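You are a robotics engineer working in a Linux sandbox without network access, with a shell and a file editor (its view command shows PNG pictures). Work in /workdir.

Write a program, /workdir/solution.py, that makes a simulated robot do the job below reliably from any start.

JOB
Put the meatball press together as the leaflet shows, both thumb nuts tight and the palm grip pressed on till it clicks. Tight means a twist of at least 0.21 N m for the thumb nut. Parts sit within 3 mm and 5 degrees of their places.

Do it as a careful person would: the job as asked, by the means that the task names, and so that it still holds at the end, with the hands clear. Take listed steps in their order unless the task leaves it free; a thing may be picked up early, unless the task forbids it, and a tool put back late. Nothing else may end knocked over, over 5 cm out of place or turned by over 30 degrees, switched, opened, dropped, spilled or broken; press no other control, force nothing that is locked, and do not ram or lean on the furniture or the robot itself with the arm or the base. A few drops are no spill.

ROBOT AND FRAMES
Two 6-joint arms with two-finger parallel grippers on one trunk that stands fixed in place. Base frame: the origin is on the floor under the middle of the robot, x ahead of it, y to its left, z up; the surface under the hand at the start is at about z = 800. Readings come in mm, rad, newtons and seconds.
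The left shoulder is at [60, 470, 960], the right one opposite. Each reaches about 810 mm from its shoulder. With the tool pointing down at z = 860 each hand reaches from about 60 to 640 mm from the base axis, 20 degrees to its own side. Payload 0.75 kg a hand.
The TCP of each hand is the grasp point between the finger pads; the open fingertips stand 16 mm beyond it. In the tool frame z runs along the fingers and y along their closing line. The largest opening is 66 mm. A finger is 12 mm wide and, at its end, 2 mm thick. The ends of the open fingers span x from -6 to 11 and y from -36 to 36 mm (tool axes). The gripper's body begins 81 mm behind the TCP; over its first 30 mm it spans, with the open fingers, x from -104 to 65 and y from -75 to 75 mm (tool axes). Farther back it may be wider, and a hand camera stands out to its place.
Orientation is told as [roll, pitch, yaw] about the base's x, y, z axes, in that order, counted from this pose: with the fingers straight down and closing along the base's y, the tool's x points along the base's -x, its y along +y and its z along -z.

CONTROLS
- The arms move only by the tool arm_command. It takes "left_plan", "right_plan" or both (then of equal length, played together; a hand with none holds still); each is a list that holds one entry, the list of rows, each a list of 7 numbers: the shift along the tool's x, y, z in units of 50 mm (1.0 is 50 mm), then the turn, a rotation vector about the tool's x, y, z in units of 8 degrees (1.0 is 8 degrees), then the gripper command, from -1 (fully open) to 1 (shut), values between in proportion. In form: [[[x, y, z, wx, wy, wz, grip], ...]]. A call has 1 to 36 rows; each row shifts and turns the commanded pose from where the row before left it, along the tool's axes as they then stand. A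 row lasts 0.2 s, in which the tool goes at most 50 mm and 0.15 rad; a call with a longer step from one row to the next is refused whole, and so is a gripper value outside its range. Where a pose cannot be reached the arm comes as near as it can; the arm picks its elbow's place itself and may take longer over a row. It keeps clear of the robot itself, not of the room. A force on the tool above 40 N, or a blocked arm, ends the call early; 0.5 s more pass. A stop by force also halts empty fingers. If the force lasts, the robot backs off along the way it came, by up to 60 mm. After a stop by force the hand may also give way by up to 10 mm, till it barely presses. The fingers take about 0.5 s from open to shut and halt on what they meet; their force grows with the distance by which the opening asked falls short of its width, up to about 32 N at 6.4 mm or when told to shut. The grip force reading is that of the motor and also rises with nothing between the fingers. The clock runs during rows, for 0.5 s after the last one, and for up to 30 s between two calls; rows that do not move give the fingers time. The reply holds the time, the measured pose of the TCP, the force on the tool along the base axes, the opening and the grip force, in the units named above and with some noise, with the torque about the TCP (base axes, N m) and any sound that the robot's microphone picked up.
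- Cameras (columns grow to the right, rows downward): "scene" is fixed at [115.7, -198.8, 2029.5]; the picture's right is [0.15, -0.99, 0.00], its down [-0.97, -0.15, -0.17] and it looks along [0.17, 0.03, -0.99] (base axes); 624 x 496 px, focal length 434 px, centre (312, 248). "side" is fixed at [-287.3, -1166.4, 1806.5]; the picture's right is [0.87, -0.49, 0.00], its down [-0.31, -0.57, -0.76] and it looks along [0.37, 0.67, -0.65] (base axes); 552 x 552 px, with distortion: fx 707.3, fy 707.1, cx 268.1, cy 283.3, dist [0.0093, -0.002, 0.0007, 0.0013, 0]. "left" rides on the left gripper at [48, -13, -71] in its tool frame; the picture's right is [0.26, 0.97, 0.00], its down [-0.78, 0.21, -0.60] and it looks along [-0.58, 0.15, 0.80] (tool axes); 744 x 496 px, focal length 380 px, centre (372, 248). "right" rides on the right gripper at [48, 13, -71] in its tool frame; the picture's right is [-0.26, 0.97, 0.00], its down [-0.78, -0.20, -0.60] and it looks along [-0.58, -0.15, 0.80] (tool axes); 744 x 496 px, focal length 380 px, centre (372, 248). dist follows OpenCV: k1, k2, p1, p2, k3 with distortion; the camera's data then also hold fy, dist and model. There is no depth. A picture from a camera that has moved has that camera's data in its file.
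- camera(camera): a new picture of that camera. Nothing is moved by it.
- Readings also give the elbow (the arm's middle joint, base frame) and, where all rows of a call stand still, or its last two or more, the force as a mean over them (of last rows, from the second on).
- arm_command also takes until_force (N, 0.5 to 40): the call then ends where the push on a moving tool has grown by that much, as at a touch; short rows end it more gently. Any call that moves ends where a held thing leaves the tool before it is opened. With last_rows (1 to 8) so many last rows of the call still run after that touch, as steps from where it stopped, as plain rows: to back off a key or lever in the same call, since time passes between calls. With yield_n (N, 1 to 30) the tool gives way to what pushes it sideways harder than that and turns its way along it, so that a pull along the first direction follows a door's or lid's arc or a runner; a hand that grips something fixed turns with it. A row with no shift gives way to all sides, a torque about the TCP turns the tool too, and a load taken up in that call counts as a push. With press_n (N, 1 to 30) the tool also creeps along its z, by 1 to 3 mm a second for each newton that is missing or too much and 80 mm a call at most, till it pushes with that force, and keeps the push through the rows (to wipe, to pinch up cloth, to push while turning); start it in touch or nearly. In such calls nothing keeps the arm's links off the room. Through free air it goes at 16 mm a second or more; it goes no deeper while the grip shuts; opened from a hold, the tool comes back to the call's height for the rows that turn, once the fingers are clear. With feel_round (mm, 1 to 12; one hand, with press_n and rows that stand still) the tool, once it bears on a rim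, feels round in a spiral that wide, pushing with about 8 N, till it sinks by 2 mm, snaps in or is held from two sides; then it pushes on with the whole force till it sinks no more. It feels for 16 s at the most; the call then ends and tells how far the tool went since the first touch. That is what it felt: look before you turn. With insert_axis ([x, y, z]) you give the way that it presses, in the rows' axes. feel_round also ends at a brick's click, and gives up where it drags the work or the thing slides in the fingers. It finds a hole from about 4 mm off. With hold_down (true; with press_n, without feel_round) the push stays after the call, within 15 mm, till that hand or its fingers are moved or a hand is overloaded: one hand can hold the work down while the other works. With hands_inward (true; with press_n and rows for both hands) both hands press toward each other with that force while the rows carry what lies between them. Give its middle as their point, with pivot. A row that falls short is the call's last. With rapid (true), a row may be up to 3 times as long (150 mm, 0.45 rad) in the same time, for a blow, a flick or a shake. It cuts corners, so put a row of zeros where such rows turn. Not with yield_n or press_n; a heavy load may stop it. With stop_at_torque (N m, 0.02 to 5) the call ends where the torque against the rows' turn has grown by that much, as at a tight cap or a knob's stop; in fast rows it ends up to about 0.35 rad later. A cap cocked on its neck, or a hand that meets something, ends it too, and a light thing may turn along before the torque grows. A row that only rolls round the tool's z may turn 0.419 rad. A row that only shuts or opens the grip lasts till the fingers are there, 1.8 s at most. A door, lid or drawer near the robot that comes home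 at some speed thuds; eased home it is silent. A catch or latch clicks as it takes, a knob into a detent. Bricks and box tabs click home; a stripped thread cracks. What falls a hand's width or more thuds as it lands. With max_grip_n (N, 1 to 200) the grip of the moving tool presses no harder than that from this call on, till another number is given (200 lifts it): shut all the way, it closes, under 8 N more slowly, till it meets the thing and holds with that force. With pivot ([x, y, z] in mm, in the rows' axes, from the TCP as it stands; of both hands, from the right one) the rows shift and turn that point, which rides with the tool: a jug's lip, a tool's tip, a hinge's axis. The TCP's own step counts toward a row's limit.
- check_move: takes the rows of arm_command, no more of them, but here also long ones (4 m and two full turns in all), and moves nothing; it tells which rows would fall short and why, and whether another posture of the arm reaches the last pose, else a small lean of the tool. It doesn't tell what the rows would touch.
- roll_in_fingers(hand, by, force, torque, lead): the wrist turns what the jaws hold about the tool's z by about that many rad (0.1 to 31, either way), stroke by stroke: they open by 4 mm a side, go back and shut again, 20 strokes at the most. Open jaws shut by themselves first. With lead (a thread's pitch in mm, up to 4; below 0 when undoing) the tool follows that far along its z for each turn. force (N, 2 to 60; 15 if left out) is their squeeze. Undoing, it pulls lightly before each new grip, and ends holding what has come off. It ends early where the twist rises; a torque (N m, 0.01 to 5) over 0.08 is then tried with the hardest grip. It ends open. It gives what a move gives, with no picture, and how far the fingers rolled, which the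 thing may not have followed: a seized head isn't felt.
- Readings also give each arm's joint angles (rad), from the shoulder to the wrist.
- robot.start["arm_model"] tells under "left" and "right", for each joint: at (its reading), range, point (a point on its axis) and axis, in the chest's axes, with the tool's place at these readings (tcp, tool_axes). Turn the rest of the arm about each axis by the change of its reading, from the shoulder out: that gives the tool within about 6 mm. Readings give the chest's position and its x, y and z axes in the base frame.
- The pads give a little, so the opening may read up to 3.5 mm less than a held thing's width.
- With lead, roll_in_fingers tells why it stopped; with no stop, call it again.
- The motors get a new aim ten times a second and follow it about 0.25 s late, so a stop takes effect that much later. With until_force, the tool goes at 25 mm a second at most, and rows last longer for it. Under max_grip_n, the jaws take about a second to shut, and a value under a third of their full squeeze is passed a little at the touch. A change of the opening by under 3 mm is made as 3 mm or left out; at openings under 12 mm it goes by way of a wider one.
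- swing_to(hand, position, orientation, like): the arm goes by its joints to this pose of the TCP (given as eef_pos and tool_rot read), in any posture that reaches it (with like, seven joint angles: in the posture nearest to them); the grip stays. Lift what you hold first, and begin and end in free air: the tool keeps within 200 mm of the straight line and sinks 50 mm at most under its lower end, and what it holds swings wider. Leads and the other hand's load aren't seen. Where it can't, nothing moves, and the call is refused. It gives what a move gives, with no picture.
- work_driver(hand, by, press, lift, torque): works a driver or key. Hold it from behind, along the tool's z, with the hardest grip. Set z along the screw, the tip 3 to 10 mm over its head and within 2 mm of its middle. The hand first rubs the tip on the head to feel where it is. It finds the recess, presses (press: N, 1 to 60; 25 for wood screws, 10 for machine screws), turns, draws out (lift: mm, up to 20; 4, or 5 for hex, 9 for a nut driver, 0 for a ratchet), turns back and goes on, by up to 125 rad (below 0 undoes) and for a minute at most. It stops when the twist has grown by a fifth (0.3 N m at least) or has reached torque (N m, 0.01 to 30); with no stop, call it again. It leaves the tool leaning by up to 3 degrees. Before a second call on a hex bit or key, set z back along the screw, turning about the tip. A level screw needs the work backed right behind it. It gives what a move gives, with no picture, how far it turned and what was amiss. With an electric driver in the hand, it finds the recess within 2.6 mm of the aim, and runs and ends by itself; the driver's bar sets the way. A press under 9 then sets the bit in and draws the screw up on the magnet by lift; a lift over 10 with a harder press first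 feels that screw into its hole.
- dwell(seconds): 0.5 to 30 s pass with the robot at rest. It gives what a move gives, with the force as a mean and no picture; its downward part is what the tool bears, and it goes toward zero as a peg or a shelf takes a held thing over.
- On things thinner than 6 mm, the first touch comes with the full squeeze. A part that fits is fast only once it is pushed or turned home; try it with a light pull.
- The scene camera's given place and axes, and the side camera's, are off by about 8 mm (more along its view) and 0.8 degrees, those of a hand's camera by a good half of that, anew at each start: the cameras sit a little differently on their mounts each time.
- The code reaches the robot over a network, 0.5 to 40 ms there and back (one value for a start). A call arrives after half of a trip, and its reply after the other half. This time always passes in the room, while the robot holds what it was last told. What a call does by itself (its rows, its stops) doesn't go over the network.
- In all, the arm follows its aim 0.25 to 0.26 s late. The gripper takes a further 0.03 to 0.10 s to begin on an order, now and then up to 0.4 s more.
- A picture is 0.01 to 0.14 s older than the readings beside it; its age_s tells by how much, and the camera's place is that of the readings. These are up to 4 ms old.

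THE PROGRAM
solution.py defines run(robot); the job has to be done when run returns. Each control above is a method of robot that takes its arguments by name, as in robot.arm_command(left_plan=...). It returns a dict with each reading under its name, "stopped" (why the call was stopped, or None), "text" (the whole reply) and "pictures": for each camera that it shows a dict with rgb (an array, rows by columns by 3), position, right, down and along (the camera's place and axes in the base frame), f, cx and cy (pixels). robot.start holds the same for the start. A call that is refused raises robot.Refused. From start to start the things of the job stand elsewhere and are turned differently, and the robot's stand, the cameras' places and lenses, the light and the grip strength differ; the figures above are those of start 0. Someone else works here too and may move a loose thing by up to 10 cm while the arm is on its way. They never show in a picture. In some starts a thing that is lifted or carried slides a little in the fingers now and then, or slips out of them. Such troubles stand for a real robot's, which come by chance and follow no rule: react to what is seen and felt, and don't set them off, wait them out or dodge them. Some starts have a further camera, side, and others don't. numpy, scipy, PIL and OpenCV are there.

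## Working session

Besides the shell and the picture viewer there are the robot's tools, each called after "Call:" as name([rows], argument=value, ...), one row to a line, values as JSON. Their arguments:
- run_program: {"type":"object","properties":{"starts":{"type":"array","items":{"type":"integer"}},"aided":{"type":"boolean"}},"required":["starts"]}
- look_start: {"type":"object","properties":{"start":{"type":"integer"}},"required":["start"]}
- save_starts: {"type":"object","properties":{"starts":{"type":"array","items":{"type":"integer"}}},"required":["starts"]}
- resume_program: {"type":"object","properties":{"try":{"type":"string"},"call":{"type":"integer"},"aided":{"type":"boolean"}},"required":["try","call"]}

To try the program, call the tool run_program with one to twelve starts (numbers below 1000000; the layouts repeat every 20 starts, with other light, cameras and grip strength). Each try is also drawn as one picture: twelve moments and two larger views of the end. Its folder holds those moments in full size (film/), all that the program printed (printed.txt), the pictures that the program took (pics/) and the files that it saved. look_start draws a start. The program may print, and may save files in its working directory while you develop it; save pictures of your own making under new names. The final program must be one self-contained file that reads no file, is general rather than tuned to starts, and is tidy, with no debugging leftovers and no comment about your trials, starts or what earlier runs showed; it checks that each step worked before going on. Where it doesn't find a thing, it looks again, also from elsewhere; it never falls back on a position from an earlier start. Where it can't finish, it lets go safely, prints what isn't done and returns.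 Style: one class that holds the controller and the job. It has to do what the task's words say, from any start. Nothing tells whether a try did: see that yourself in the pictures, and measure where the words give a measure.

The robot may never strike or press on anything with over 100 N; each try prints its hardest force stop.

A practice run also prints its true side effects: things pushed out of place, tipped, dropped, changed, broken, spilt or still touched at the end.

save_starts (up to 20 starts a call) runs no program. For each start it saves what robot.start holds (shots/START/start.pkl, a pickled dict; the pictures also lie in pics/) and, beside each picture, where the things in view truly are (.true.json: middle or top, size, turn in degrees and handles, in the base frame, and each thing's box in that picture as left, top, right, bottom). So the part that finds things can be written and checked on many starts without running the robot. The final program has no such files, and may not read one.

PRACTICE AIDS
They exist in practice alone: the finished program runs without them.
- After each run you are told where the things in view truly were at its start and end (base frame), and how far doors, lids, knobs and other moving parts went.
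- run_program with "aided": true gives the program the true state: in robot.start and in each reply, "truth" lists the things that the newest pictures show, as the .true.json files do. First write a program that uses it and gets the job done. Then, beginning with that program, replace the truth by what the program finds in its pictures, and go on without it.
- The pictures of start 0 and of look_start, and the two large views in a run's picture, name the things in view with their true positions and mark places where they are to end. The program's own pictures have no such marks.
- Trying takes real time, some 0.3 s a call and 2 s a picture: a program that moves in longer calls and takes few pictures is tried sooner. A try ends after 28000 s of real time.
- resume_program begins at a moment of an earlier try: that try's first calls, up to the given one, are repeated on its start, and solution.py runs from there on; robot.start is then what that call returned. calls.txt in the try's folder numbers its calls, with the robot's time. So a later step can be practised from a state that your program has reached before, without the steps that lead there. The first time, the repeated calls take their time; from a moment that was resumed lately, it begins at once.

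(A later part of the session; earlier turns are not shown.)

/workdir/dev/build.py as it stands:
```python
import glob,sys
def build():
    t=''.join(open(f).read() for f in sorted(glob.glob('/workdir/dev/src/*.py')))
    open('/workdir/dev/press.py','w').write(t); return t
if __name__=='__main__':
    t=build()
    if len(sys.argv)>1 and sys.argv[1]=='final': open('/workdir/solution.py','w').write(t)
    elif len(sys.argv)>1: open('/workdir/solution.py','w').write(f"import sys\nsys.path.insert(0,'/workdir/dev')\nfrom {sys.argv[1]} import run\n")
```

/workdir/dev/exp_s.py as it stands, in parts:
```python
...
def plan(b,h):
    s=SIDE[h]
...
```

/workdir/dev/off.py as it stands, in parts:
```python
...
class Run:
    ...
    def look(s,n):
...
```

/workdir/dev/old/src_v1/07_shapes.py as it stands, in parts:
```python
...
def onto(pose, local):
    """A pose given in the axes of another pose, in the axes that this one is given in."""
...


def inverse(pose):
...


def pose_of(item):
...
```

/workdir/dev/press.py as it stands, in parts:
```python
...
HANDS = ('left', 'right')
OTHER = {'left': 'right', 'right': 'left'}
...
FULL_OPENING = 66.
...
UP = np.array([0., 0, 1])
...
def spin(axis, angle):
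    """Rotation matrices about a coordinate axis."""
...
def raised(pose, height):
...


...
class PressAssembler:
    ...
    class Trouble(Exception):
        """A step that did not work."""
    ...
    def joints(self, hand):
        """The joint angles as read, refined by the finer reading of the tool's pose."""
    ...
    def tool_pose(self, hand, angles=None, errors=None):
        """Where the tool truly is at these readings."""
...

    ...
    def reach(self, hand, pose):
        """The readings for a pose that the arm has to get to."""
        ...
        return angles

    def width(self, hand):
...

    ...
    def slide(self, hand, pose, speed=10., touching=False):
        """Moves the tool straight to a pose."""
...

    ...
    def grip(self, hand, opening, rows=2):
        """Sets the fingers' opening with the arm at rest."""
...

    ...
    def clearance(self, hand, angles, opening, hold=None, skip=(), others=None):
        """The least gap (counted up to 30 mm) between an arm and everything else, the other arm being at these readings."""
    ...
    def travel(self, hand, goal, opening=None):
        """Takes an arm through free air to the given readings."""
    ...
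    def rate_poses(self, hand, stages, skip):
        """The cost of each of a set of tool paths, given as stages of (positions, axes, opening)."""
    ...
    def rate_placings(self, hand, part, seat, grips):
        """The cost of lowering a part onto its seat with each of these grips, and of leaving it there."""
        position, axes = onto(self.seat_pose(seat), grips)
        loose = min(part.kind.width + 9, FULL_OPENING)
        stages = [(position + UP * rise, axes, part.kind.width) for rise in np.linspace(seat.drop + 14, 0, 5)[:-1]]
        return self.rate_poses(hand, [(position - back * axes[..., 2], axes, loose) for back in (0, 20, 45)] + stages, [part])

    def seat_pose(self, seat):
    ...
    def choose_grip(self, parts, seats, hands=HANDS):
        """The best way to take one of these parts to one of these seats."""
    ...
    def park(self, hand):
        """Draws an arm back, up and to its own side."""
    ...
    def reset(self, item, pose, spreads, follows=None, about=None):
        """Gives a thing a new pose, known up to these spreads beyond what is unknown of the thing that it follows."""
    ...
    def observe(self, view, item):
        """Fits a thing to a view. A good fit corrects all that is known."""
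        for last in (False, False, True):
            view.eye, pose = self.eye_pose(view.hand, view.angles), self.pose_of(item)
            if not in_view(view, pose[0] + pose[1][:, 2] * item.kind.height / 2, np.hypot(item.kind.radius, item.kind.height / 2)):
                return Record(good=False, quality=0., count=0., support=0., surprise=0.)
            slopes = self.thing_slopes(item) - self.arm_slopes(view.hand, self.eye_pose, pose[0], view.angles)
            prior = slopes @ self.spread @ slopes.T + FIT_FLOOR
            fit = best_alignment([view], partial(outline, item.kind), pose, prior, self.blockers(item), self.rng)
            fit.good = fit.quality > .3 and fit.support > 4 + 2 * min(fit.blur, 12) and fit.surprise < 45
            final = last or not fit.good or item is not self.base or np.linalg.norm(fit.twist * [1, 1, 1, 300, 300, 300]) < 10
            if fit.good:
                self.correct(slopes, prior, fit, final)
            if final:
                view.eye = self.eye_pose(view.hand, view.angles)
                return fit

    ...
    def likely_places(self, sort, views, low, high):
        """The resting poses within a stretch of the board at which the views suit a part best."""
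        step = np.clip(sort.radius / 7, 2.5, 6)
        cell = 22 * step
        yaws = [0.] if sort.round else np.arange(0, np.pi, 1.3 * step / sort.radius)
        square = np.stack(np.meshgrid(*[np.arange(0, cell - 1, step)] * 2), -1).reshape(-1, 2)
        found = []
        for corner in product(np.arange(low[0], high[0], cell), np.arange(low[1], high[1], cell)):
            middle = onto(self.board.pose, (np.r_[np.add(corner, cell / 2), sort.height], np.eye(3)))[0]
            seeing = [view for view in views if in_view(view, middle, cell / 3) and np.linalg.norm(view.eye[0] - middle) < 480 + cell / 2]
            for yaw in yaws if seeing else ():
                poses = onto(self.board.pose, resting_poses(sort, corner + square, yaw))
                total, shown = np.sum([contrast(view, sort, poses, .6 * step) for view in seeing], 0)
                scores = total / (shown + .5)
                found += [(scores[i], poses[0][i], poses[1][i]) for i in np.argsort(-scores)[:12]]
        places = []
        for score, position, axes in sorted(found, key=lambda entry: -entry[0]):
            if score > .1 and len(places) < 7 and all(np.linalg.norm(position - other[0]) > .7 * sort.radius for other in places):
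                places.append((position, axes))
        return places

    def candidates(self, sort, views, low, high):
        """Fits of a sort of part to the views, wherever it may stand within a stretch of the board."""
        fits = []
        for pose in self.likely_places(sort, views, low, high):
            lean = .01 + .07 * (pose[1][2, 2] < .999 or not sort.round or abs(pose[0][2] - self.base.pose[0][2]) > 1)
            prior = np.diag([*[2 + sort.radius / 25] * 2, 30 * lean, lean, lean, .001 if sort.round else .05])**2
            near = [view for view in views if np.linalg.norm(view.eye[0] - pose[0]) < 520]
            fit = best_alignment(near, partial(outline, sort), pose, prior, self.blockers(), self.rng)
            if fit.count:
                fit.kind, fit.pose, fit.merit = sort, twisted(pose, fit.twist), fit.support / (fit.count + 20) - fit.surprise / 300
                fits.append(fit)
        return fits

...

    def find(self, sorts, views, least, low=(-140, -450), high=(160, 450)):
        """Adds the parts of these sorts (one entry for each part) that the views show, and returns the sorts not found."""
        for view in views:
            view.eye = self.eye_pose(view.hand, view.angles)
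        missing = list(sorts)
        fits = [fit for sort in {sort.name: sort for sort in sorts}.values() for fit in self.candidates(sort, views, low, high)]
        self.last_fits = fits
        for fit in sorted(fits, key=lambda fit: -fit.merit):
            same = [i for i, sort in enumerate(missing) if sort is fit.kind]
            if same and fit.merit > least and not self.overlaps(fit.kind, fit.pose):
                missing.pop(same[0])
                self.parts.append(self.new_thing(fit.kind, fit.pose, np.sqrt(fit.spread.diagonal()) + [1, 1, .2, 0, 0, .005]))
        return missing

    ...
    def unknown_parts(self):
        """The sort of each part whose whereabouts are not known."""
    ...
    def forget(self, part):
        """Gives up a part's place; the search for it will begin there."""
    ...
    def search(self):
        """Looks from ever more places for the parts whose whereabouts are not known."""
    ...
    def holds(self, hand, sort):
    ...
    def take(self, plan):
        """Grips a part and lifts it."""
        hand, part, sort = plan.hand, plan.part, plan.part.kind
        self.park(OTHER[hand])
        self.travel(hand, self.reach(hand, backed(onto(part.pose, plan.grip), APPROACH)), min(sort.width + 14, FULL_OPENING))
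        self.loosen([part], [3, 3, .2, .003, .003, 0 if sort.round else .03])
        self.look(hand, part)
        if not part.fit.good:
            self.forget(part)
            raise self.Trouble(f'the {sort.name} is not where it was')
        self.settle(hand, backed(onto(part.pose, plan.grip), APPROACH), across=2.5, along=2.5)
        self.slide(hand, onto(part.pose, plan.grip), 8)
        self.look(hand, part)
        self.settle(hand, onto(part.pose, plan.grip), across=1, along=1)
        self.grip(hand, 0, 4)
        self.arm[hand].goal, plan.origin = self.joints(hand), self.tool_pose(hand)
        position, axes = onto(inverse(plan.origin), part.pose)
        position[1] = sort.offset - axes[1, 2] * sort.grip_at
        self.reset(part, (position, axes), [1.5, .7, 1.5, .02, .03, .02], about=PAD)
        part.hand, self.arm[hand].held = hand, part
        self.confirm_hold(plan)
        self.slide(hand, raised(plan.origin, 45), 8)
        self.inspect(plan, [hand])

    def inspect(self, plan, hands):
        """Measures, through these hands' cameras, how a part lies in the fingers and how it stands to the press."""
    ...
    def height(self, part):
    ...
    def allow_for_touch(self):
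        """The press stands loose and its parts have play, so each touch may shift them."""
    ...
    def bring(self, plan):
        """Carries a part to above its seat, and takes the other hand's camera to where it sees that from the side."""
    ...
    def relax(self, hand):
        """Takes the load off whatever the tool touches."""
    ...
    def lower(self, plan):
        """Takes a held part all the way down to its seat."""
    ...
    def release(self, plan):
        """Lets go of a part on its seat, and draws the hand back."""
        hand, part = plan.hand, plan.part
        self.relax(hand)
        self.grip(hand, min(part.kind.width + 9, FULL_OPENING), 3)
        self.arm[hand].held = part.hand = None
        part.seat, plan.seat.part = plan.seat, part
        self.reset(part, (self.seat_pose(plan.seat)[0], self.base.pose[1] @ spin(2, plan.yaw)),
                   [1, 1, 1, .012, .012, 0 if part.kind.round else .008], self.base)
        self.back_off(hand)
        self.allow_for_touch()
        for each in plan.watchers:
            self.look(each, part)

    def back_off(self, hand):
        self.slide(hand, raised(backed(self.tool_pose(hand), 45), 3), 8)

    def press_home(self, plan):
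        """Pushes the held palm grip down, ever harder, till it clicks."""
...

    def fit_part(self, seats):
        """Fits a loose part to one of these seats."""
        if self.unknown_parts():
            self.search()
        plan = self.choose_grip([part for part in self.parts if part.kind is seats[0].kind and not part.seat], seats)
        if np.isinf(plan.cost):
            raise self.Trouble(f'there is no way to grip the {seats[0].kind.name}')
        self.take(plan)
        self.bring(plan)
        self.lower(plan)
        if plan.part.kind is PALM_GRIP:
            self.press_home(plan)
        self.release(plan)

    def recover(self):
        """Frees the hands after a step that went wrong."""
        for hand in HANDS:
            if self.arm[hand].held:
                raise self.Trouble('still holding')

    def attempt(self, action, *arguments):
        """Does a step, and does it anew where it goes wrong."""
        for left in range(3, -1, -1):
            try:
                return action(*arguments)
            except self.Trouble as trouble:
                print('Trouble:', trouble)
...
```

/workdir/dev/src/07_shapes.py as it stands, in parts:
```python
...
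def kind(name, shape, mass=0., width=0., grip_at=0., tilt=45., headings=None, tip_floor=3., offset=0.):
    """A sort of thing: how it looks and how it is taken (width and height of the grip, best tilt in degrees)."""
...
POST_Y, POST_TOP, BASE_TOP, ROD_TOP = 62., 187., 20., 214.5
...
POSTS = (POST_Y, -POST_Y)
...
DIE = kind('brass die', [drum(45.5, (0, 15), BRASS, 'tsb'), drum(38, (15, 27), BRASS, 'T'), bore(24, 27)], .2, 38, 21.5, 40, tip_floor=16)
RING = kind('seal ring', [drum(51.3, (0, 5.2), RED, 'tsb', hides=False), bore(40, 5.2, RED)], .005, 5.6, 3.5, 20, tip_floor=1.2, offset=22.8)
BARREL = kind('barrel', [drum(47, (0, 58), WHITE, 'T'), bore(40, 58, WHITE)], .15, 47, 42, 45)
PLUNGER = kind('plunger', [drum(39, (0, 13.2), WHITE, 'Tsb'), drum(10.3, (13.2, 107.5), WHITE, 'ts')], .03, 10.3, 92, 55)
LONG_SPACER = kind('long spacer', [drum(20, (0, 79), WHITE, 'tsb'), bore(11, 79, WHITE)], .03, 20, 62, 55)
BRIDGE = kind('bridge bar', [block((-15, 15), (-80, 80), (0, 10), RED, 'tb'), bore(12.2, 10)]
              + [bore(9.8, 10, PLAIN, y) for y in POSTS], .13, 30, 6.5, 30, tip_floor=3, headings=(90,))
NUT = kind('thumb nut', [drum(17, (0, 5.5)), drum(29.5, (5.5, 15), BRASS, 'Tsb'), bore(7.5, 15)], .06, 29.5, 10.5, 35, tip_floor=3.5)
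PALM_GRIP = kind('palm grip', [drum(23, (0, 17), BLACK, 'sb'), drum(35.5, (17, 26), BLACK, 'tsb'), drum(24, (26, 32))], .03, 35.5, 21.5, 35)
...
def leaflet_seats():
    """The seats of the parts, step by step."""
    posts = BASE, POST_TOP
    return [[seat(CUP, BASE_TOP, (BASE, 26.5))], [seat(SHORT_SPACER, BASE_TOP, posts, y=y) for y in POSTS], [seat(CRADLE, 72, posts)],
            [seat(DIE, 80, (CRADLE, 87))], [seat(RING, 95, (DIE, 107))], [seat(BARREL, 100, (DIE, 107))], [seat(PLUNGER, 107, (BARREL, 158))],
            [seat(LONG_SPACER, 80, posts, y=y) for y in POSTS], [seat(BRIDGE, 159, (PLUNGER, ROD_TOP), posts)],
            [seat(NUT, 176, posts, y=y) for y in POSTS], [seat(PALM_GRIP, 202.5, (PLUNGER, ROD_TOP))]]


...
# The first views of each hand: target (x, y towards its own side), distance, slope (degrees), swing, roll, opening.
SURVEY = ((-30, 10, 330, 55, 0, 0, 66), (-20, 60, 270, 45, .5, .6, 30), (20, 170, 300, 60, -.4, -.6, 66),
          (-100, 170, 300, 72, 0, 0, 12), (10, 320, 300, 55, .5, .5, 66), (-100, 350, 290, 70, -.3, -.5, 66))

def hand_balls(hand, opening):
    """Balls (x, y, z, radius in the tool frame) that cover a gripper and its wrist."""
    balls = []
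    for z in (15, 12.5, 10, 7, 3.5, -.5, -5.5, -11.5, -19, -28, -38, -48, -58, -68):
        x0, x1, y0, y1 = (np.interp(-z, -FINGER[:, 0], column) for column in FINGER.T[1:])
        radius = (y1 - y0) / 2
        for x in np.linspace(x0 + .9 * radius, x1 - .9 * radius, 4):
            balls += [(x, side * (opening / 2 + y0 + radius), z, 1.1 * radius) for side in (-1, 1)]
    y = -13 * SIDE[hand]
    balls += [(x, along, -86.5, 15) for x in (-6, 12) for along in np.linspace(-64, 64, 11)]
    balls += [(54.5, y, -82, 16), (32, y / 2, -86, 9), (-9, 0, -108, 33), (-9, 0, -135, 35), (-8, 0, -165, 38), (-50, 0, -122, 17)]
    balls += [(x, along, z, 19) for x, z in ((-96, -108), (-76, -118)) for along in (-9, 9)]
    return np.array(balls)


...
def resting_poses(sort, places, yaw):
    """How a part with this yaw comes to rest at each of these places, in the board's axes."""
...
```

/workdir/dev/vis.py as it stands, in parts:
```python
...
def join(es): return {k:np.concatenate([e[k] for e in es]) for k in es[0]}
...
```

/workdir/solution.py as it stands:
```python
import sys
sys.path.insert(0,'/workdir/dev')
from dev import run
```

```bash
cd /workdir/dev; cat > ed.py <<'E'
def sub(p,a,b,n=1):
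    p='/workdir/dev/src/'+[f for f in __import__('os').listdir('/workdir/dev/src') if f.startswith(p)][0] if p[0].isdigit() else p
    t=open(p).read(); assert a in t,(p,a); open(p,'w').write(t.replace(a,b) if n==0 else t.replace(a,b,n))
def redo(p,name,new):
    """replace a whole def"""
    import re,os
    p='/workdir/dev/src/'+[f for f in os.listdir('/workdir/dev/src') if f.startswith(p)][0]
    L=open(p).read().split('\n'); i=[k for k,l in enumerate(L) if l.lstrip().startswith(f'def {name}(')][0]; ind=len(L[i])-len(L[i].lstrip()); j=i+1
    while j<len(L) and (not L[j].strip() or len(L[j])-len(L[j].lstrip())>ind): j+=1
    while not L[j-1].strip(): j-=1
    open(p,'w').write('\n'.join(L[:i]+(new.strip('\n').split('\n') if new else [])+L[j+(not new):]))
E
python3 - <<'E'
from ed import *
t=open('src/07_shapes.py').read(); i=t.index('SURVEY = (('); j=t.index('\n\n\ndef hand_balls')
open('src/07_shapes.py','w').write(t[:i]+'''SURVEY = ((-30, 10, 330, 55, 0, 0, 66), (-20, 60, 270, 45, .5, .6, 40), (-60, 180, 300, 80, .5, .6, 66), (-100, 260, 270, 60, 0, -.6, 66),
          (-80, 340, 270, 50, -.5, -.6, 66), (-40, 360, 270, 60, -.5, -.6, 66), (-20, 360, 270, 60, -.5, .6, 66))'''+t[j:])
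redo('07','seat','''
def seat(sort, z, *gates, y=0., sinks=0.):
    """Where on the base a part is let go, how far it sinks then, and what guides it there, each with the height where that begins."""
    return Record(kind=sort, y=y, z=z, sinks=sinks, gates=gates, drop=gates[0][1] - z, part=None)''')
sub('07','[seat(RING, 95, (DIE, 107))], [seat(BARREL, 100, (DIE, 107))], [seat(PLUNGER, 107, (BARREL, 158))],\n            [seat(LONG_SPACER, 80, posts, y=y) for y in POSTS], [seat(BRIDGE, 159, (PLUNGER, ROD_TOP), posts)],\n            [seat(NUT, 176, posts, y=y) for y in POSTS], [seat(PALM_GRIP, 202.5, (PLUNGER, ROD_TOP))]]',
 '[seat(RING, 105.5, (DIE, 107), sinks=10.5)], [seat(BARREL, 100, (DIE, 107))],\n            [seat(PLUNGER, 107, (BARREL, 158))], [seat(LONG_SPACER, 80, posts, y=y) for y in POSTS],\n            [seat(BRIDGE, 159, (PLUNGER, ROD_TOP), posts)], [seat(NUT, 176, posts, y=y) for y in POSTS],\n            [seat(PALM_GRIP, 202.5, (PLUNGER, ROD_TOP), sinks=2)]]')
sub('30','''self.rate_poses(hand, [(position - back * axes[..., 2], axes, loose) for back in (0, 20, 45)] + stages, [part])''','''self.rate_poses(hand, [(position - back * axes[..., 2] + UP * 2, axes, loose) for back in (0, 20, 45)] + stages, [part])''')
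sub('50','(self.seat_pose(plan.seat)[0], self.base.pose[1]','(self.seat_pose(plan.seat)[0] - UP * plan.seat.sinks, self.base.pose[1]')
sub('40','fit.good = fit.quality > .3 and fit.support > 4 + 2 * min(fit.blur, 12) and fit.surprise < 45','fit.good = fit.quality > .25 and fit.support * fit.quality > 1.5 + .4 * min(fit.blur, 12) and fit.surprise < 45')
sub('40','fit.support / (fit.count + 20) - fit.surprise / 300','fit.support / (fit.count + 30) - fit.surprise / 300')
sub('40','''                poses = onto(self.board.pose, resting_poses(sort, corner + square, yaw))''','''                poses = onto(self.board.pose, resting_poses(sort, places, yaw))''')
sub('40','''            middle = onto(self.board.pose, (np.r_[np.add(corner, cell / 2), sort.height], np.eye(3)))[0]''','''            places = corner + square[(corner + square <= high).all(1)]
            middle = onto(self.board.pose, (np.r_[places.mean(0), sort.height / 2], np.eye(3)))[0]''')
sub('40','''        places = []
        for score, position, axes in sorted(found, key=lambda entry: -entry[0]):
            if score > .1 and len(places) < 7 and all(np.linalg.norm(position - other[0]) > .7 * sort.radius for other in places):
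                places.append((position, axes))
        return places''','''        best = []
        for score, position, axes in sorted(found, key=lambda entry: -entry[0]):
            if score > .1 and len(best) < 7 and all(np.linalg.norm(position - other[0]) > .7 * sort.radius for other in best):
                best.append((position, axes))
        return best''')
sub('40','low=(-140, -450), high=(160, 450)','low=(-140, -425), high=(155, 440)')
sub('50','''        self.arm[hand].goal, plan.origin = self.joints(hand), self.tool_pose(hand)
        position, axes = onto(inverse(plan.origin), part.pose)''','''        self.arm[hand].goal, plan.origin = self.joints(hand), part.pose
        position, axes = onto(inverse(self.tool_pose(hand)), part.pose)''')
sub('50','raised(plan.origin, 45)','raised(self.tool_pose(hand), 45)')
sub('50','''    def back_off(self, hand):''','''    def put_back(self, plan):
        """Returns a held part to where it was taken from."""
        hand, part = plan.hand, plan.part
        if np.linalg.norm((self.pose_of(part)[0] - self.seat_pose(plan.seat)[0])[:2]) < 15:
            self.slide(hand, raised(self.tool_pose(hand), max(plan.seat.z + plan.seat.drop + 14 - self.height(part), 0)), 8)
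        self.park(OTHER[hand])
        self.travel(hand, self.reach(hand, raised(onto(plan.origin, inverse(part.pose)), 35)))
        self.inspect(plan, [hand])
        self.slide(hand, raised(onto(plan.origin, inverse(part.pose)), -2), 5, touching=True)
        self.let_go(hand, plan.origin, [2, 2, .5, .01, .01, 0 if part.kind.round else .03])

    def back_off(self, hand):''')
redo('50','release','''
    def let_go(self, hand, pose, spreads):
        """Opens the fingers round a part, which then has about this pose, and draws the hand back."""
        part = self.arm[hand].held
        self.relax(hand)
        self.grip(hand, min(part.kind.width + 9, FULL_OPENING), 3)
        self.arm[hand].held = part.hand = None
        self.reset(part, pose, spreads, self.base)
        self.back_off(hand)

    def release(self, plan):
        """Leaves a part on its seat."""
        part, seat = plan.part, plan.seat
        pose = self.seat_pose(seat)[0] - UP * seat.sinks, self.base.pose[1] @ spin(2, plan.yaw)
        self.let_go(plan.hand, pose, [1, 1, 1, .012, .012, 0 if part.kind.round else .008])
        part.seat, seat.part = seat, part
        self.allow_for_touch()
        for hand in plan.watchers:
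            self.look(hand, part)''')
redo('70','fit_part','''
    def fit_part(self, seats):
        """Fits a loose part to one of these seats."""
        if self.unknown_parts():
            self.search()
        self.plan = plan = self.choose_grip([part for part in self.parts if part.kind is seats[0].kind and not part.seat], seats)
        if np.isinf(plan.cost):
            raise self.Trouble(f'there is no way to grip the {seats[0].kind.name}')
        self.take(plan)
        self.bring(plan)
        self.lower(plan)
        if plan.part.kind is PALM_GRIP:
            self.press_home(plan)
        self.release(plan)''')
redo('70','recover','''
    def recover(self):
        """Frees the hands after a step that went wrong."""
        for hand in HANDS:
            part = self.arm[hand].held
            if part and self.holds(hand, part.kind):
                self.put_back(self.plan)
            elif part:
                self.forget(part)
            if self.clearance(hand, self.joints(hand)[None], self.width(hand))[0] < 10:
                self.grip(hand, min(self.width(hand) + 10, FULL_OPENING))
                self.back_off(hand)''')
E
python3 build.py dev
```

```text
(no output)
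```

Call:
run_program(starts=[8,0,1,3], aided=true)

```text
start 8: the program ran to its end; ended at 671 s after 365 calls; force stops 1, the hardest at 40 N; side effects: none; picture: runs/029_start8/film.png
truly, at the start (base frame, mm): catch cup middle [398.0, 358.0, 827.0], turned -90.0 degrees; cradle plate middle [410.0, 217.0, 824.0], turned -90.0 degrees; brass die middle [398.0, -138.0, 822.0], turned -90.0 degrees; seal ring middle [398.0, -223.0, 819.0], turned -90.0 degrees; press barrel middle [380.0, -330.0, 838.0], turned -73.0 degrees; press plunger middle [326.0, -131.0, 863.0], turned -149.0 degrees; bridge bar middle [334.0, 217.0, 822.0], turned -90.0 degrees; short spacer middle [267.0, -10.0, 835.0], turned -118.0 degrees; long spacer middle [258.0, 179.0, 848.0], turned -22.0 degrees; short spacer middle [292.0, 368.0, 835.0], turned 88.0 degrees; long spacer middle [267.0, 131.0, 848.0], turned 136.0 degrees; thumb nut middle [318.0, -285.0, 816.0], turned -173.0 degrees; thumb nut middle [465.0, -222.0, 810.0], turned 168.0 degrees; palm grip middle [264.0, -267.0, 825.0], turned 174.0 degrees; press base middle [348.0, 12.0, 902.0], turned -90.0 degrees; draining board middle [348.0, 12.0, 812.0], turned -90.0 degrees
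truly, at the end (base frame, mm): catch cup middle [349.0, 11.0, 847.0], turned 29.0 degrees; cradle plate middle [348.0, 13.0, 888.0], turned -90.0 degrees; seal ring middle [348.0, 13.0, 906.0], turned -70.0 degrees; press barrel middle [349.0, 14.0, 938.0], turned 7.0 degrees; press plunger middle [349.0, 15.0, 970.0], turned 171.0 degrees; bridge bar middle [489.0, 196.0, 805.0], turned -83.0 degrees; short spacer middle [348.0, -50.0, 855.0], turned -139.0 degrees; long spacer middle [347.0, 74.0, 928.0], turned -3.0 degrees; short spacer middle [348.0, 74.0, 855.0], turned 103.0 degrees; long spacer middle [347.0, -50.0, 928.0], turned 99.0 degrees; thumb nut middle [318.0, -285.0, 816.0], turned -173.0 degrees; thumb nut middle [465.0, -222.0, 810.0], turned 168.0 degrees; palm grip middle [264.0, -267.0, 825.0], turned 174.0 degrees; press base middle [348.0, 12.0, 902.0], turned -90.0 degrees; draining board middle [348.0, 12.0, 812.0], turned -90.0 degrees; black meatball middle [545.0, 315.0, 814.0], turned -106.0 degrees
6.8,86.1) e(1.1,0.8,0.1) t2/0
  #331 r B42/35/s3 52/33/s0 at(-1.6,59.3,239.3) e(0.4,-0.7,1.3) t1/1
  #332 l B37/10/s1 54/23/s2 at(-1.9,59.6,238.9) e(0.1,-0.4,0.9) t1/1
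  #340 r B40/33/s6 50/31/s0 at(-0.2,62.2,232) e(-0.2,0.2,1) t0/0
  #341 l B31/8/s1 52/22/s0 at(-0.2,62.2,231.9) e(-0.2,0.2,0.9) t0/0
  #342 wiggle 1.2 to 173: 171.4 F(11.6,-6.4,0.9) w18.6
  #343 r B47/31/s2 69/42/s0 at(-1.7,62.6,210.9) e(-0.7,0.6,0.9) t0/0
  #344 l B38/10/s1 59/25/s0 at(-1.7,62.6,210.7) e(-0.7,0.6,0.7) t0/0
  #345 release at 81.3 F(0.8,1.2,8.7) w18.6
  #349 r B39/11/s0 67/49/s2 at(-0.1,61.6,120.7) e(0.9,-0.4,1.7) t0/0
  #350 l B50/17/s2 75/48/s2 at(-0.9,62.5,120.5) e(0.1,0.5,1.5) t0/0
== bridge bar left (270,30,0) y0 cost 3.5 #350 t640 real 948
  #353 l B91/68/s4 74/78/s1 at(-14.1,206.2,13.6) e(-0.1,1.2,0.6) t0/0
  #356 l B78/49/s1 62/86/s5 at(-14.1,205.9,13.6) e(-0.1,0.9,0.6) t0/0
  #360 l B97/26/s1 47/44/s0 at(-13.3,204.2,59.1) e(-0.3,0.2,1.1) t0/0
  #361 STOPPED stopped in row 10 (left hand): the held thing left the tool; the commanded pose is now the measured one
Trouble: the left arm was stopped: stopped in row 10 (left hand): the held thing left the tool; the commanded pose is now the measured one
  #363 l B92/60/s1
  #365 l B82/19/s1
  found bridge bar 0.68 at(142.6,185.1,-3.7) e(1.6,1.1,0.3) t0/0
  missing [] real 983
Trouble: there is no way to grip the bridge bar
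Trouble: there is no way to grip the bridge bar
Trouble: there is no way to grip the bridge bar
Traceback (most recent call last):
  File "/workdir/dev/dev.py", line 83, in run
    try: f(t)
         ~^^^
  File "/workdir/dev/dev.py", line 87, in <lambda>
    run=guarded(lambda t:Dev(t).work())
                         ~~~~~~~~~~~^^
  File "/workdir/dev/press.py", line 1533, in work
    self.finish()
    ~~~~~~~~~~~^^
  File "/workdir/dev/press.py", line 1527, in finish
    self.assemble()
    ~~~~~~~~~~~~~^^
  File "/workdir/dev/press.py", line 1520, in assemble
    self.attempt(self.fit_part, free)
    ~~~~~~~~~~~~^^^^^^^^^^^^^^^^^^^^^
  File "/workdir/dev/press.py", line 1510, in attempt
    return action(*arguments)
  File "/workdir/dev/dev.py", line 61, in fit_part
    s.save(f'state_{s.robot.n}.pkl'); super().fit_part(seats)
                                      ~~~~~~~~~~~~~~~~^^^^^^^
  File "/workdir/dev/press.py", line 1486, in fit_part
    raise self.Trouble(f'there is no way to grip the {seats[0].kind.name}')
press.PressAssembler.Trouble: there is no way to grip the bridge bar
end #365 real 983

start 0: the program ran to its end; ended at 362 s after 182 calls; force stops 3, the hardest at 52 N; side effects: press cradle is still touched; press base is still touched; picture: runs/029_start0/film.png
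truly, at the start (base frame, mm): catch cup middle [357.0, 371.0, 827.0], turned 151.0 degrees; cradle plate middle [463.0, 184.0, 821.0], turned 174.0 degrees; brass die middle [424.0, -114.0, 822.0], turned -161.0 degrees; seal ring middle [398.0, -223.0, 819.0], turned -90.0 degrees; press barrel middle [407.0, -288.0, 838.0], turned -177.0 degrees; press plunger middle [278.0, -150.0, 863.0], turned 158.0 degrees; bridge bar middle [334.0, 217.0, 822.0], turned -90.0 degrees; short spacer middle [283.0, 370.0, 835.0], turned 48.0 degrees; long spacer middle [233.0, 393.0, 839.0], turned 22.0 degrees; short spacer middle [257.0, 262.0, 835.0], turned 59.0 degrees; long spacer middle [264.0, 218.0, 848.0], turned -136.0 degrees; thumb nut middle [317.0, -242.0, 816.0], turned -46.0 degrees; thumb nut middle [258.0, -75.0, 816.0], turned -68.0 degrees; palm grip middle [338.0, -354.0, 825.0], turned -45.0 degrees; press base middle [348.0, 12.0, 902.0], turned -90.0 degrees; draining board middle [348.0, 12.0, 812.0], turned -90.0 degrees
truly, at the end (base frame, mm): catch cup middle [348.0, 10.0, 847.0], turned 61.0 degrees; cradle plate middle [469.0, 195.0, 820.0], turned 176.0 degrees; brass die middle [424.0, -114.0, 822.0], turned -161.0 degrees; seal ring middle [398.0, -223.0, 819.0], turned -90.0 degrees; press barrel middle [407.0, -288.0, 838.0], turned -177.0 degrees; press plunger middle [278.0, -150.0, 863.0], turned 158.0 degrees; bridge bar middle [334.0, 217.0, 822.0], turned -90.0 degrees; short spacer middle [348.0, 73.0, 855.0], turned -150.0 degrees; long spacer middle [233.0, 393.0, 839.0], turned 22.0 degrees; short spacer middle [349.0, -51.0, 855.0], turned -158.0 degrees; long spacer middle [264.0, 218.0, 848.0], turned -136.0 degrees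; thumb nut middle [317.0, -242.0, 816.0], turned -46.0 degrees; thumb nut middle [258.0, -75.0, 816.0], turned -68.0 degrees; palm grip middle [338.0, -354.0, 825.0], turned -45.0 degrees; black meatball middle [545.0, 316.0, 814.0], turned -106.0 degrees; black meatball middle [574.0, 315.0, 814.0], turned -173.0 degrees
truly, parts that move: power key slides from 0 (shut) to 1 (open) mm: -0 at the start, -0 to -0 on the way, -0 at the end; tare key slides from 0 (shut) to 1 (open) mm: -0 at the start, -0 to -0 on the way, -0 at the end
 recent call last):
  File "/workdir/dev/press.py", line 1510, in attempt
    return action(*arguments)
  File "/workdir/dev/dev.py", line 61, in fit_part
    s.save(f'state_{s.robot.n}.pkl'); super().fit_part(seats)
                                      ~~~~~~~~~~~~~~~~^^^^^^^
  File "/workdir/dev/press.py", line 1489, in fit_part
    self.lower(plan)
    ~~~~~~~~~~^^^^^^
  File "/workdir/dev/press.py", line 1354, in lower
    raise self.Trouble(f'the {plan.part.kind.name} sticks above its seat')
press.PressAssembler.Trouble: the cradle plate sticks above its seat

During handling of the above exception, another exception occurred:

Traceback (most recent call last):
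  File "/workdir/dev/dev.py", line 83, in run
    try: f(t)
         ~^^^
  File "/workdir/dev/dev.py", line 87, in <lambda>
    run=guarded(lambda t:Dev(t).work())
                         ~~~~~~~~~~~^^
  File "/workdir/dev/press.py", line 1533, in work
    self.finish()
    ~~~~~~~~~~~^^
  File "/workdir/dev/press.py", line 1527, in finish
    self.assemble()
    ~~~~~~~~~~~~~^^
  File "/workdir/dev/press.py", line 1520, in assemble
    self.attempt(self.fit_part, free)
    ~~~~~~~~~~~~^^^^^^^^^^^^^^^^^^^^^
  File "/workdir/dev/press.py", line 1513, in attempt
    self.recover()
    ~~~~~~~~~~~~^^
  File "/workdir/dev/press.py", line 1499, in recover
    self.put_back(self.plan)
    ~~~~~~~~~~~~~^^^^^^^^^^^
  File "/workdir/dev/press.py", line 1384, in put_back
    self.let_go(hand, plan.origin, [2, 2, .5, .01, .01, 0 if part.kind.round else .03])
    ~~~~~~~~~~~^^^^^^^^^^^^^^^^^^^^^^^^^^^^^^^^^^^^^^^^^^^^^^^^^^^^^^^^^^^^^^^^^^^^^^^^
  File "/workdir/dev/press.py", line 1363, in let_go
    self.back_off(hand)
    ~~~~~~~~~~~~~^^^^^^
  File "/workdir/dev/press.py", line 1387, in back_off
    self.slide(hand, raised(backed(self.tool_pose(hand), 45), 3), 8)
    ~~~~~~~~~~^^^^^^^^^^^^^^^^^^^^^^^^^^^^^^^^^^^^^^^^^^^^^^^^^^^^^^
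  File "/workdir/dev/press.py", line 717, in slide
    path = self.line(hand, self.tool_pose(hand, self.arm[hand].goal), pose, speed)
  File "/workdir/dev/press.py", line 713, in line
    return self.reach(hand, (start[0] + t * (end[0] - start[0]), turn(t * twist) @ start[1]))
           ~~~~~~~~~~^^^^^^^^^^^^^^^^^^^^^^^^^^^^^^^^^^^^^^^^^^^^^^^^^^^^^^^^^^^^^^^^^^^^^^^^
  File "/workdir/dev/press.py", line 659, in reach
    raise self.Trouble(f'a place is out of the {hand} arm\'s reach')
press.PressAssembler.Trouble: a place is out of the left arm's reach
end #182 real 572

start 1: the program ran to its end; ended at 1738 s after 1018 calls; force stops 3, the hardest at 49 N; side effects: none; picture: runs/029_start1/film.png
truly, at the start (base frame, mm): catch cup middle [448.0, 408.0, 827.0], turned -90.0 degrees; cradle plate middle [460.0, 267.0, 824.0], turned -90.0 degrees; brass die middle [448.0, -88.0, 822.0], turned -90.0 degrees; seal ring middle [448.0, -173.0, 819.0], turned -90.0 degrees; press barrel middle [448.0, -263.0, 838.0], turned -90.0 degrees; press plunger middle [320.0, -126.0, 863.0], turned -19.0 degrees; bridge bar middle [384.0, 267.0, 822.0], turned -90.0 degrees; short spacer middle [281.0, 366.0, 826.0], turned 76.0 degrees; long spacer middle [387.0, 426.0, 848.0], turned -138.0 degrees; short spacer middle [384.0, 383.0, 835.0], turned -95.0 degrees; long spacer middle [331.0, 177.0, 848.0], turned -110.0 degrees; thumb nut middle [282.0, -190.0, 810.0], turned 32.0 degrees; thumb nut middle [348.0, -221.0, 816.0], turned -90.0 degrees; palm grip middle [388.0, -299.0, 825.0], turned -7.0 degrees; press base middle [398.0, 62.0, 902.0], turned -90.0 degrees; draining board middle [398.0, 62.0, 812.0], turned -90.0 degrees
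truly, at the end (base frame, mm): catch cup middle [397.0, 61.0, 847.0], turned 28.0 degrees; cradle plate middle [398.0, 61.0, 888.0], turned -90.0 degrees; brass die middle [398.0, 62.0, 902.0], turned 161.0 degrees; seal ring middle [399.0, 62.0, 906.0], turned 38.0 degrees; press barrel middle [399.0, 63.0, 938.0], turned -19.0 degrees; press plunger middle [399.0, 63.0, 970.0], turned -10.0 degrees; bridge bar middle [398.0, 62.0, 973.0], turned -89.0 degrees; short spacer middle [398.0, 123.0, 855.0], turned -134.0 degrees; long spacer middle [398.0, 124.0, 928.0], turned 12.0 degrees; short spacer middle [398.0, 0.0, 855.0], turned -163.0 degrees; long spacer middle [398.0, 0.0, 928.0], turned -75.0 degrees; thumb nut middle [398.0, 0.0, 985.0], turned -123.0 degrees; thumb nut middle [398.0, 124.0, 985.0], turned 28.0 degrees; palm grip middle [399.0, 63.0, 1026.0], turned 114.0 degrees; meatball press leaflet middle [409.0, -566.0, 933.0], turned -88.0 degrees
54.0) 169.3
    #749 30 28 34 34 36 (169.0, 28.0) 169.3
    left 35.0 [  -6.  -30.  -54.  -78. -102. -126.]
== tighten y-62.0 #750 real 2180
  #753 r B62/20/s1 43/32/s3 at(0.1,-62.1,184.3) e(0.1,-0.1,0.3) t2/0
  #755 r B63/18/s1 43/31/s0 at(0.2,-62,184.3) e(0.2,0,0.3) t1/0
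    #764 19 13 5 13 19 (176.0, 143.0) 175.6
    #780 20 7 6 11 19 (176.0, 22.0) 175.2
    #794 18 9 3 11 21 (175.0, -98.0) 174.8
    #806 14 10 2 13 14 (175.0, 142.0) 174.3
    #818 13 11 5 12 14 (174.0, 23.0) 173.9
  #819 r B71/24/s0 46/32/s3 at(-0.2,-61.9,182.2) e(-0.2,0.1,0.2) t1/0
    #828 12 10 4 13 18 (174.0, -102.0) 173.5
    #836 15 9 1 15 17 (173.0, 141.0) 173.1
    #844 18 10 8 15 17 (173.0, 22.0) 172.7
    #852 15 10 5 16 17 (173.0, -99.0) 172.3
    #860 17 12 2 14 14 (172.0, 142.0) 171.8
  #861 r B63/18/s0 43/28/s1 at(-0.1,-62,179.6) e(-0.1,0,-0.4) t1/0
    #871 17 7 8 11 16 (172.0, 21.0) 171.4
    #885 15 11 7 14 18 (171.0, -100.0) 171.0
    #893 12 10 4 15 14 (171.0, 142.0) 170.6
    #903 17 13 3 12 19 (171.0, 22.0) 170.2
    #914 19 12 1 14 20 (170.0, -98.0) 169.8
  #915 r B59/29/s4 41/25/s1 at(0,-62,177.2) e(0,0,-0.8) t1/0
    #931 20 15 8 13 12 (170.0, 143.0) 169.3
    #947 18 12 3 12 16 (169.0, 23.0) 169.3
    #960 15 13 2 9 21 (169.0, -100.0) 169.3
    #968 30 45 (169.0, -123.0) 169.3
    right 35.0 [120.  96.  72.  48.  24.   0.]
== tighten y62.0 #969 real 3045
  #972 l B41/6/s0! 33/20/s2 at(0.4,62.7,176.6) e(0.4,0.7,0.6) t1/0
  #974 l B18/3/s2! 38/20/s1 at(0.6,62.5,176.5) e(0.6,0.5,0.5) t1/0
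    #979 37 (169.0, 28.0) 169.3
    left 35.0 [  -6.  -30.  -54.  -78. -102. -126.]
== palm grip right (-60,35,0) y0 cost 2.7 #980 t1676 real 3074
  #983 r B- 57/30/s1 at(-13.3,-359.8,16.9) e(-2.3,1.2,0.9) t1/0
  #986 r B- 56/31/s4 at(-13.4,-359.5,17.1) e(-2.4,1.5,1.1) t1/0
  #990 r B- 74/23/s1 at(-12.9,-359.4,62) e(-2.9,2.6,2) t2/0
  #994 l B34/7/s0! 62/22/s1 at(1.7,4.4,244.4) e(-0.3,0.4,1.4) t3/2
  #995 r B45/6/s1 29/9/s4 at(2.2,3.2,244.2) e(0.2,-0.8,1.2) t3/2
  #998 l B32/7/s4 54/19/s1 at(-0.1,0.4,236.1) e(-0.1,0.4,1.1) t1/1
  #999 r B43/6/s1 25/7/s2! at(0.3,-0.1,235.9) e(0.3,-0.1,0.9) t1/1
  #1000 wiggle 1.2 to 200: 203.7 F(2.5,4.2,-0.1) w34.2
  #1001 l B32/7/s0! 75/27/s1 at(-0.1,0.4,219.7) e(-0.1,0.4,0.7) t0/1
  #1002 r B- 40/13/s1 at(0,0,219.5) e(0,0,0.5) t0/1
  #1010 HEARD  snap
  #1011 release at 202.7 F(11.5,17.2,1) w34.2
  #1015 l B33/7/s1! 58/32/s5 at(0.6,0.8,218.3) e(-0.4,-0.2,1.3) t0/0
  #1016 r B- 27/14/s2 at(0.5,0.8,218.2) e(-0.5,-0.2,1.2) t0/0
end #1018 real 3177

start 3: the program ran to its end; ended at 1008 s after 640 calls; force stops 0; side effects: none; picture: runs/029_start3/film.png
truly, at the start (base frame, mm): catch cup middle [548.0, 308.0, 827.0], turned -90.0 degrees; cradle plate middle [560.0, 167.0, 824.0], turned -90.0 degrees; brass die middle [563.0, -188.0, 822.0], turned 1.0 degrees; seal ring middle [548.0, -273.0, 819.0], turned -90.0 degrees; press barrel middle [574.0, -364.0, 838.0], turned 89.0 degrees; press plunger middle [489.0, -162.0, 863.0], turned 163.0 degrees; bridge bar middle [484.0, 167.0, 822.0], turned -90.0 degrees; short spacer middle [411.0, -17.0, 835.0], turned -20.0 degrees; long spacer middle [616.0, 240.0, 839.0], turned -92.0 degrees; short spacer middle [426.0, 291.0, 835.0], turned 111.0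 degrees; long spacer middle [486.0, 295.0, 848.0], turned -121.0 degrees; thumb nut middle [418.0, -201.0, 816.0], turned 179.0 degrees; thumb nut middle [463.0, -267.0, 816.0], turned 166.0 degrees; palm grip middle [448.0, -386.0, 825.0], turned -90.0 degrees; press base middle [498.0, -38.0, 902.0], turned -90.0 degrees; draining board middle [498.0, -38.0, 812.0], turned -90.0 degrees
truly, at the end (base frame, mm): catch cup middle [497.0, -38.0, 847.0], turned 9.0 degrees; cradle plate middle [498.0, -37.0, 888.0], turned -90.0 degrees; brass die middle [497.0, -36.0, 905.0], turned -45.0 degrees; seal ring middle [499.0, -39.0, 908.0], turned 26.0 degrees; press barrel middle [568.0, -346.0, 838.0], turned 98.0 degrees; press plunger middle [489.0, -162.0, 863.0], turned 163.0 degrees; bridge bar middle [484.0, 167.0, 822.0], turned -90.0 degrees; short spacer middle [498.0, 24.0, 855.0], turned -6.0 degrees; long spacer middle [616.0, 240.0, 839.0], turned -92.0 degrees; short spacer middle [498.0, -99.0, 855.0], turned -4.0 degrees; long spacer middle [486.0, 295.0, 848.0], turned -121.0 degrees; thumb nut middle [418.0, -201.0, 816.0], turned 179.0 degrees; thumb nut middle [463.0, -267.0, 816.0], turned 166.0 degrees; palm grip middle [448.0, -386.0, 825.0], turned -90.0 degrees; zip bag of flour middle [693.0, -380.0, 828.0], turned -76.0 degrees; zip bag of flour middle [701.0, -386.0, 820.0], turned -83.0 degrees
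.8,136.5) e(5.6,-1.2,-0.5) t2/4 seal ring:16/5/s1!
  #603 l B50/79/s0 16/3/s1! at(-1.6,3.4,142.9) e(5.4,-1.6,-0.1) t2/4 seal ring:8/3/s0!
  #604 r B39/31/s1 52/39/s0 at(-2,3.8,143) e(5,-1.2,0) t2/4
  #609 l B53/82/s0 12/2/s0! at(0.4,1.8,142.1) e(4.4,-1.2,0.1) t0/1 seal ring:10/3/s1!
  #610 r B39/33/s1 50/38/s0 at(0,2.2,142) e(4,-0.8,0) t0/1
  #615 wiggle 1.2 to 96: 108.3 F(5.5,10,6.2) w45.7
  #616 wiggle 2.5 to 96: 108.2 F(3.7,3.5,1) w45.6
  #617 l B52/82/s0 16/3/s0! at(2.4,2.8,137.2) e(5.4,-1.2,0.2) t2/0 seal ring:11/3/s1!
  #618 r B40/32/s0 50/39/s4 at(6.5,2.7,137.1) e(9.5,-1.3,0.1) t1/0
  #620 l B52/81/s0 13/4/s0! at(6.7,2.3,141.6) e(8.7,-0.7,-0.4) t1/0 seal ring:10/3/s1! brass die:15/4/s1!
  #621 r B40/33/s0 50/40/s0 at(7.7,2.4,141.7) e(9.7,-0.6,-0.3) t1/0
  #624 l B48/76/s0 19/5/s4! at(0.4,1.4,141.8) e(10.4,-0.6,-0.2) t0/2 seal ring:9/3/s1!
  #625 r B41/33/s0 50/39/s0 at(1.1,1.2,141.5) e(11.1,-0.8,-0.5) t0/2
  #628 wiggle 1.2 to 96: 107.6 F(2.8,3.3,1.8) w45.6
  #629 wiggle 2.5 to 96: 107.5 F(6.3,10.4,-0.1) w45.5
  #630 l B50/83/s0 14/4/s1! at(0.3,2.4,136.6) e(10.3,-0.6,-0.4) t1/7
  #631 r B38/29/s0 49/37/s9 at(-6.1,2.7,136.7) e(3.9,-0.3,-0.3) t5/7 seal ring:14/5/s2!
Trouble: the barrel does not go on
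  #636 r B- 47/36/s0 at(67.3,-312.4,62.2) e(0.3,-3.4,0.2) t2/0
Traceback (most recent call last):
  File "/workdir/dev/dev.py", line 83, in run
    try: f(t)
         ~^^^
  File "/workdir/dev/dev.py", line 87, in <lambda>
    run=guarded(lambda t:Dev(t).work())
                         ~~~~~~~~~~~^^
  File "/workdir/dev/press.py", line 1533, in work
    self.finish()
    ~~~~~~~~~~~^^
  File "/workdir/dev/press.py", line 1527, in finish
    self.assemble()
    ~~~~~~~~~~~~~^^
  File "/workdir/dev/press.py", line 1520, in assemble
    self.attempt(self.fit_part, free)
    ~~~~~~~~~~~~^^^^^^^^^^^^^^^^^^^^^
  File "/workdir/dev/press.py", line 1510, in attempt
    return action(*arguments)
  File "/workdir/dev/dev.py", line 61, in fit_part
    s.save(f'state_{s.robot.n}.pkl'); super().fit_part(seats)
                                      ~~~~~~~~~~~~~~~~^^^^^^^
  File "/workdir/dev/press.py", line 1489, in fit_part
    self.lower(plan)
    ~~~~~~~~~~^^^^^^
  File "/workdir/dev/press.py", line 1344, in lower
    self.thread(plan, entry)
    ~~~~~~~~~~~^^^^^^^^^^^^^
  File "/workdir/dev/press.py", line 1335, in thread
    raise self.Trouble(f'the {plan.part.kind.name} does not go on')
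press.PressAssembler.Trouble: the barrel does not go on
end #640 real 1811
```

```bash
cd /workdir/dev; for s in 8 0 1 3; do echo "--- $s"; grep -E "^==|STOPPED|Trouble:|HEARD|missing|wiggle 2.5" ../runs/029_start$s/printed.txt | cut -c1-150 | grep -v "^press"; done
```

```text
--- 8
  missing [] real 145
== catch cup left (-120,40,0) y0 cost 3.5 #33 t58 real 146
== short spacer left (-150,55,180) y62 cost 4.4 #73 t148 real 264
== short spacer left (20,50,0) y-62 cost 4.5 #108 t213 real 349
== cradle plate left (180,40,0) y0 cost 3.8 #140 t271 real 425
== brass die right (140,40,0) y0 cost 3.2 #170 t320 real 486
  #178 STOPPED stopped in row 1 (right hand): the force on the tool passed its limit at 40 N (the readings are from after the stop); the commanded pos
== seal ring right (80,20,0) y0 cost 8.3 #198 t369 real 558
== barrel right (-80,45,0) y0 cost 3.1 #234 t427 real 630
== plunger left (-40,50,0) y0 cost 2.8 #265 t485 real 713
== long spacer right (30,50,0) y-62 cost 4.0 #293 t538 real 793
== long spacer left (-150,55,0) y62 cost 4.1 #319 t584 real 870
== bridge bar left (270,30,0) y0 cost 3.5 #350 t640 real 948
  #361 STOPPED stopped in row 10 (left hand): the held thing left the tool; the commanded pose is now the measured one
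Trouble: the left arm was stopped: stopped in row 10 (left hand): the held thing left the tool; the commanded pose is now the measured one
  missing [] real 983
Trouble: there is no way to grip the bridge bar
Trouble: there is no way to grip the bridge bar
Trouble: there is no way to grip the bridge bar
--- 0
  missing ['long spacer'] real 146
  missing [] real 172
== catch cup left (90,40,0) y0 cost 3.5 #37 t94 real 173
== short spacer left (-150,55,180) y62 cost 4.4 #75 t154 real 266
== short spacer left (-140,55,0) y-62 cost 4.5 #110 t220 real 358
== cradle plate left (-10,40,180) y0 cost 9.8 #145 t285 real 452
  #173 STOPPED stopped in row 8 (left hand): the force on the tool passed its limit at 52 N (the readings are from after the stop); the commanded pose
  #174 STOPPED stopped in row 8 (left hand): the force on the tool passed its limit at 49 N (the readings are from after the stop); the commanded pose
  #175 STOPPED stopped in row 8 (left hand): the force on the tool passed its limit at 48 N (the readings are from after the stop); the commanded pose
  #175 wiggle 2.5 to 68: 169.5 F(-3.6,8,-0.6) w54.2
Trouble: the cradle plate sticks above its seat
--- 1
  missing [] real 144
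== catch cup left (-120,40,0) y0 cost 3.5 #33 t57 real 145
  #54 wiggle 2.5 to 16: 25.0 F(0.8,-4.5,4.8) w51.9
== short spacer left (80,55,0) y-62 cost 4.3 #80 t155 real 288
== short spacer left (80,50,180) y62 cost 4.7 #108 t214 real 371
== cradle plate left (5,45,0) y0 cost 4.5 #139 t273 real 441
  #162 wiggle 2.5 to 173: 188.0 F(4.5,-10.8,9) w55.2
  #175 STOPPED stopped in row 9 (left hand): the force on the tool passed its limit at 49 N (the readings are from after the stop); the commanded pose
  #176 STOPPED stopped in row 9 (left hand): the force on the tool passed its limit at 47 N (the readings are from after the stop); the commanded pose
  #177 STOPPED stopped in row 9 (left hand): the force on the tool passed its limit at 44 N (the readings are from after the stop); the commanded pose
  #177 wiggle 2.5 to 68: 169.4 F(-6.2,8.5,-0.1) w55.2
Trouble: the cradle plate sticks above its seat
== cradle plate left (5,45,0) y0 cost 4.5 #185 t355 real 577
== brass die right (120,40,0) y0 cost 3.0 #211 t392 real 637
== seal ring right (-80,20,180) y0 cost 11.9 #237 t438 real 707
Trouble: the seal ring cannot be fitted as it lies in the fingers
== seal ring right (-80,20,180) y0 cost 11.8 #258 t473 real 748
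== barrel right (-10,35,0) y0 cost 3.2 #303 t535 real 833
Trouble: the barrel is not where it was
  missing [] real 856
== barrel right (-70,50,0) y0 cost 3.3 #313 t564 real 857
== plunger left (-40,50,0) y0 cost 2.8 #343 t610 real 920
== long spacer right (40,50,0) y-62 cost 4.0 #369 t658 real 994
== long spacer left (90,55,0) y62 cost 4.2 #404 t714 real 1076
== bridge bar left (270,30,0) y0 cost 3.7 #434 t776 real 1150
== thumb nut right (-180,35,0) y-62 cost 4.5 #478 t832 real 1229
== thumb nut right (-70,45,0) y62 cost 7.3 #514 t887 real 1301
== tighten y62.0 #563 real 1388
== tighten y-62.0 #750 real 2180
== tighten y62.0 #969 real 3045
== palm grip right (-60,35,0) y0 cost 2.7 #980 t1676 real 3074
  #1010 HEARD  snap
--- 3
  missing [] real 143
== catch cup left (-100,50,0) y0 cost 5.4 #33 t58 real 144
== short spacer right (-10,55,0) y62 cost 4.2 #66 t145 real 252
== short spacer left (70,55,0) y-62 cost 10.1 #99 t203 real 333
== cradle plate left (175,55,0) y0 cost 6.8 #139 t271 real 425
== brass die right (60,35,0) y0 cost 2.9 #169 t326 real 501
== seal ring right (90,20,180) y0 cost 20.7 #202 t378 real 577
Trouble: the seal ring cannot be fitted as it lies in the fingers
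== seal ring right (-80,20,180) y0 cost 20.5 #219 t409 real 608
== barrel right (-80,45,0) y0 cost 2.8 #253 t462 real 685
  #286 wiggle 2.5 to 96: 107.6 F(8.2,12.4,1.7) w46.5
  #298 wiggle 2.5 to 96: 107.3 F(8.1,11.6,2) w46.5
  #313 wiggle 2.5 to 96: 107.6 F(6.6,11.4,3.1) w46.5
  #328 wiggle 2.5 to 96: 106.8 F(2.7,3.7,-0.7) w46.4
Trouble: the barrel does not go on
== barrel right (-80,45,0) y0 cost 2.8 #339 t604 real 981
  #369 wiggle 2.5 to 96: 107.4 F(5.3,6.4,0.3) w46.5
  #384 wiggle 2.5 to 96: 108.6 F(9,12.4,2.5) w46.4
  #412 wiggle 2.5 to 96: 107.5 F(7.1,9.5,1.6) w46.3
  #429 wiggle 2.5 to 96: 108.0 F(8.7,10.9,3.5) w46.2
Trouble: the barrel does not go on
== barrel right (-70,45,0) y0 cost 2.8 #440 t736 real 1253
  #467 wiggle 2.5 to 96: 107.7 F(5.3,6.9,-0.2) w46.4
  #500 wiggle 2.5 to 96: 108.2 F(-1.4,-3,-1.3) w46.4
  #533 wiggle 2.5 to 96: 107.7 F(6.1,6.6,0.7) w46.4
  #547 wiggle 2.5 to 96: 108.3 F(5.8,7.1,-0.3) w46.4
Trouble: the barrel does not go on
== barrel right (-80,45,0) y0 cost 2.8 #558 t888 real 1555
  #587 wiggle 2.5 to 96: 107.8 F(5.3,9.2,0.5) w46.1
  #599 wiggle 2.5 to 96: 107.0 F(7.9,11.5,2.5) w45.8
  #616 wiggle 2.5 to 96: 108.2 F(3.7,3.5,1) w45.6
  #629 wiggle 2.5 to 96: 107.5 F(6.3,10.4,-0.1) w45.5
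Trouble: the barrel does not go on
```

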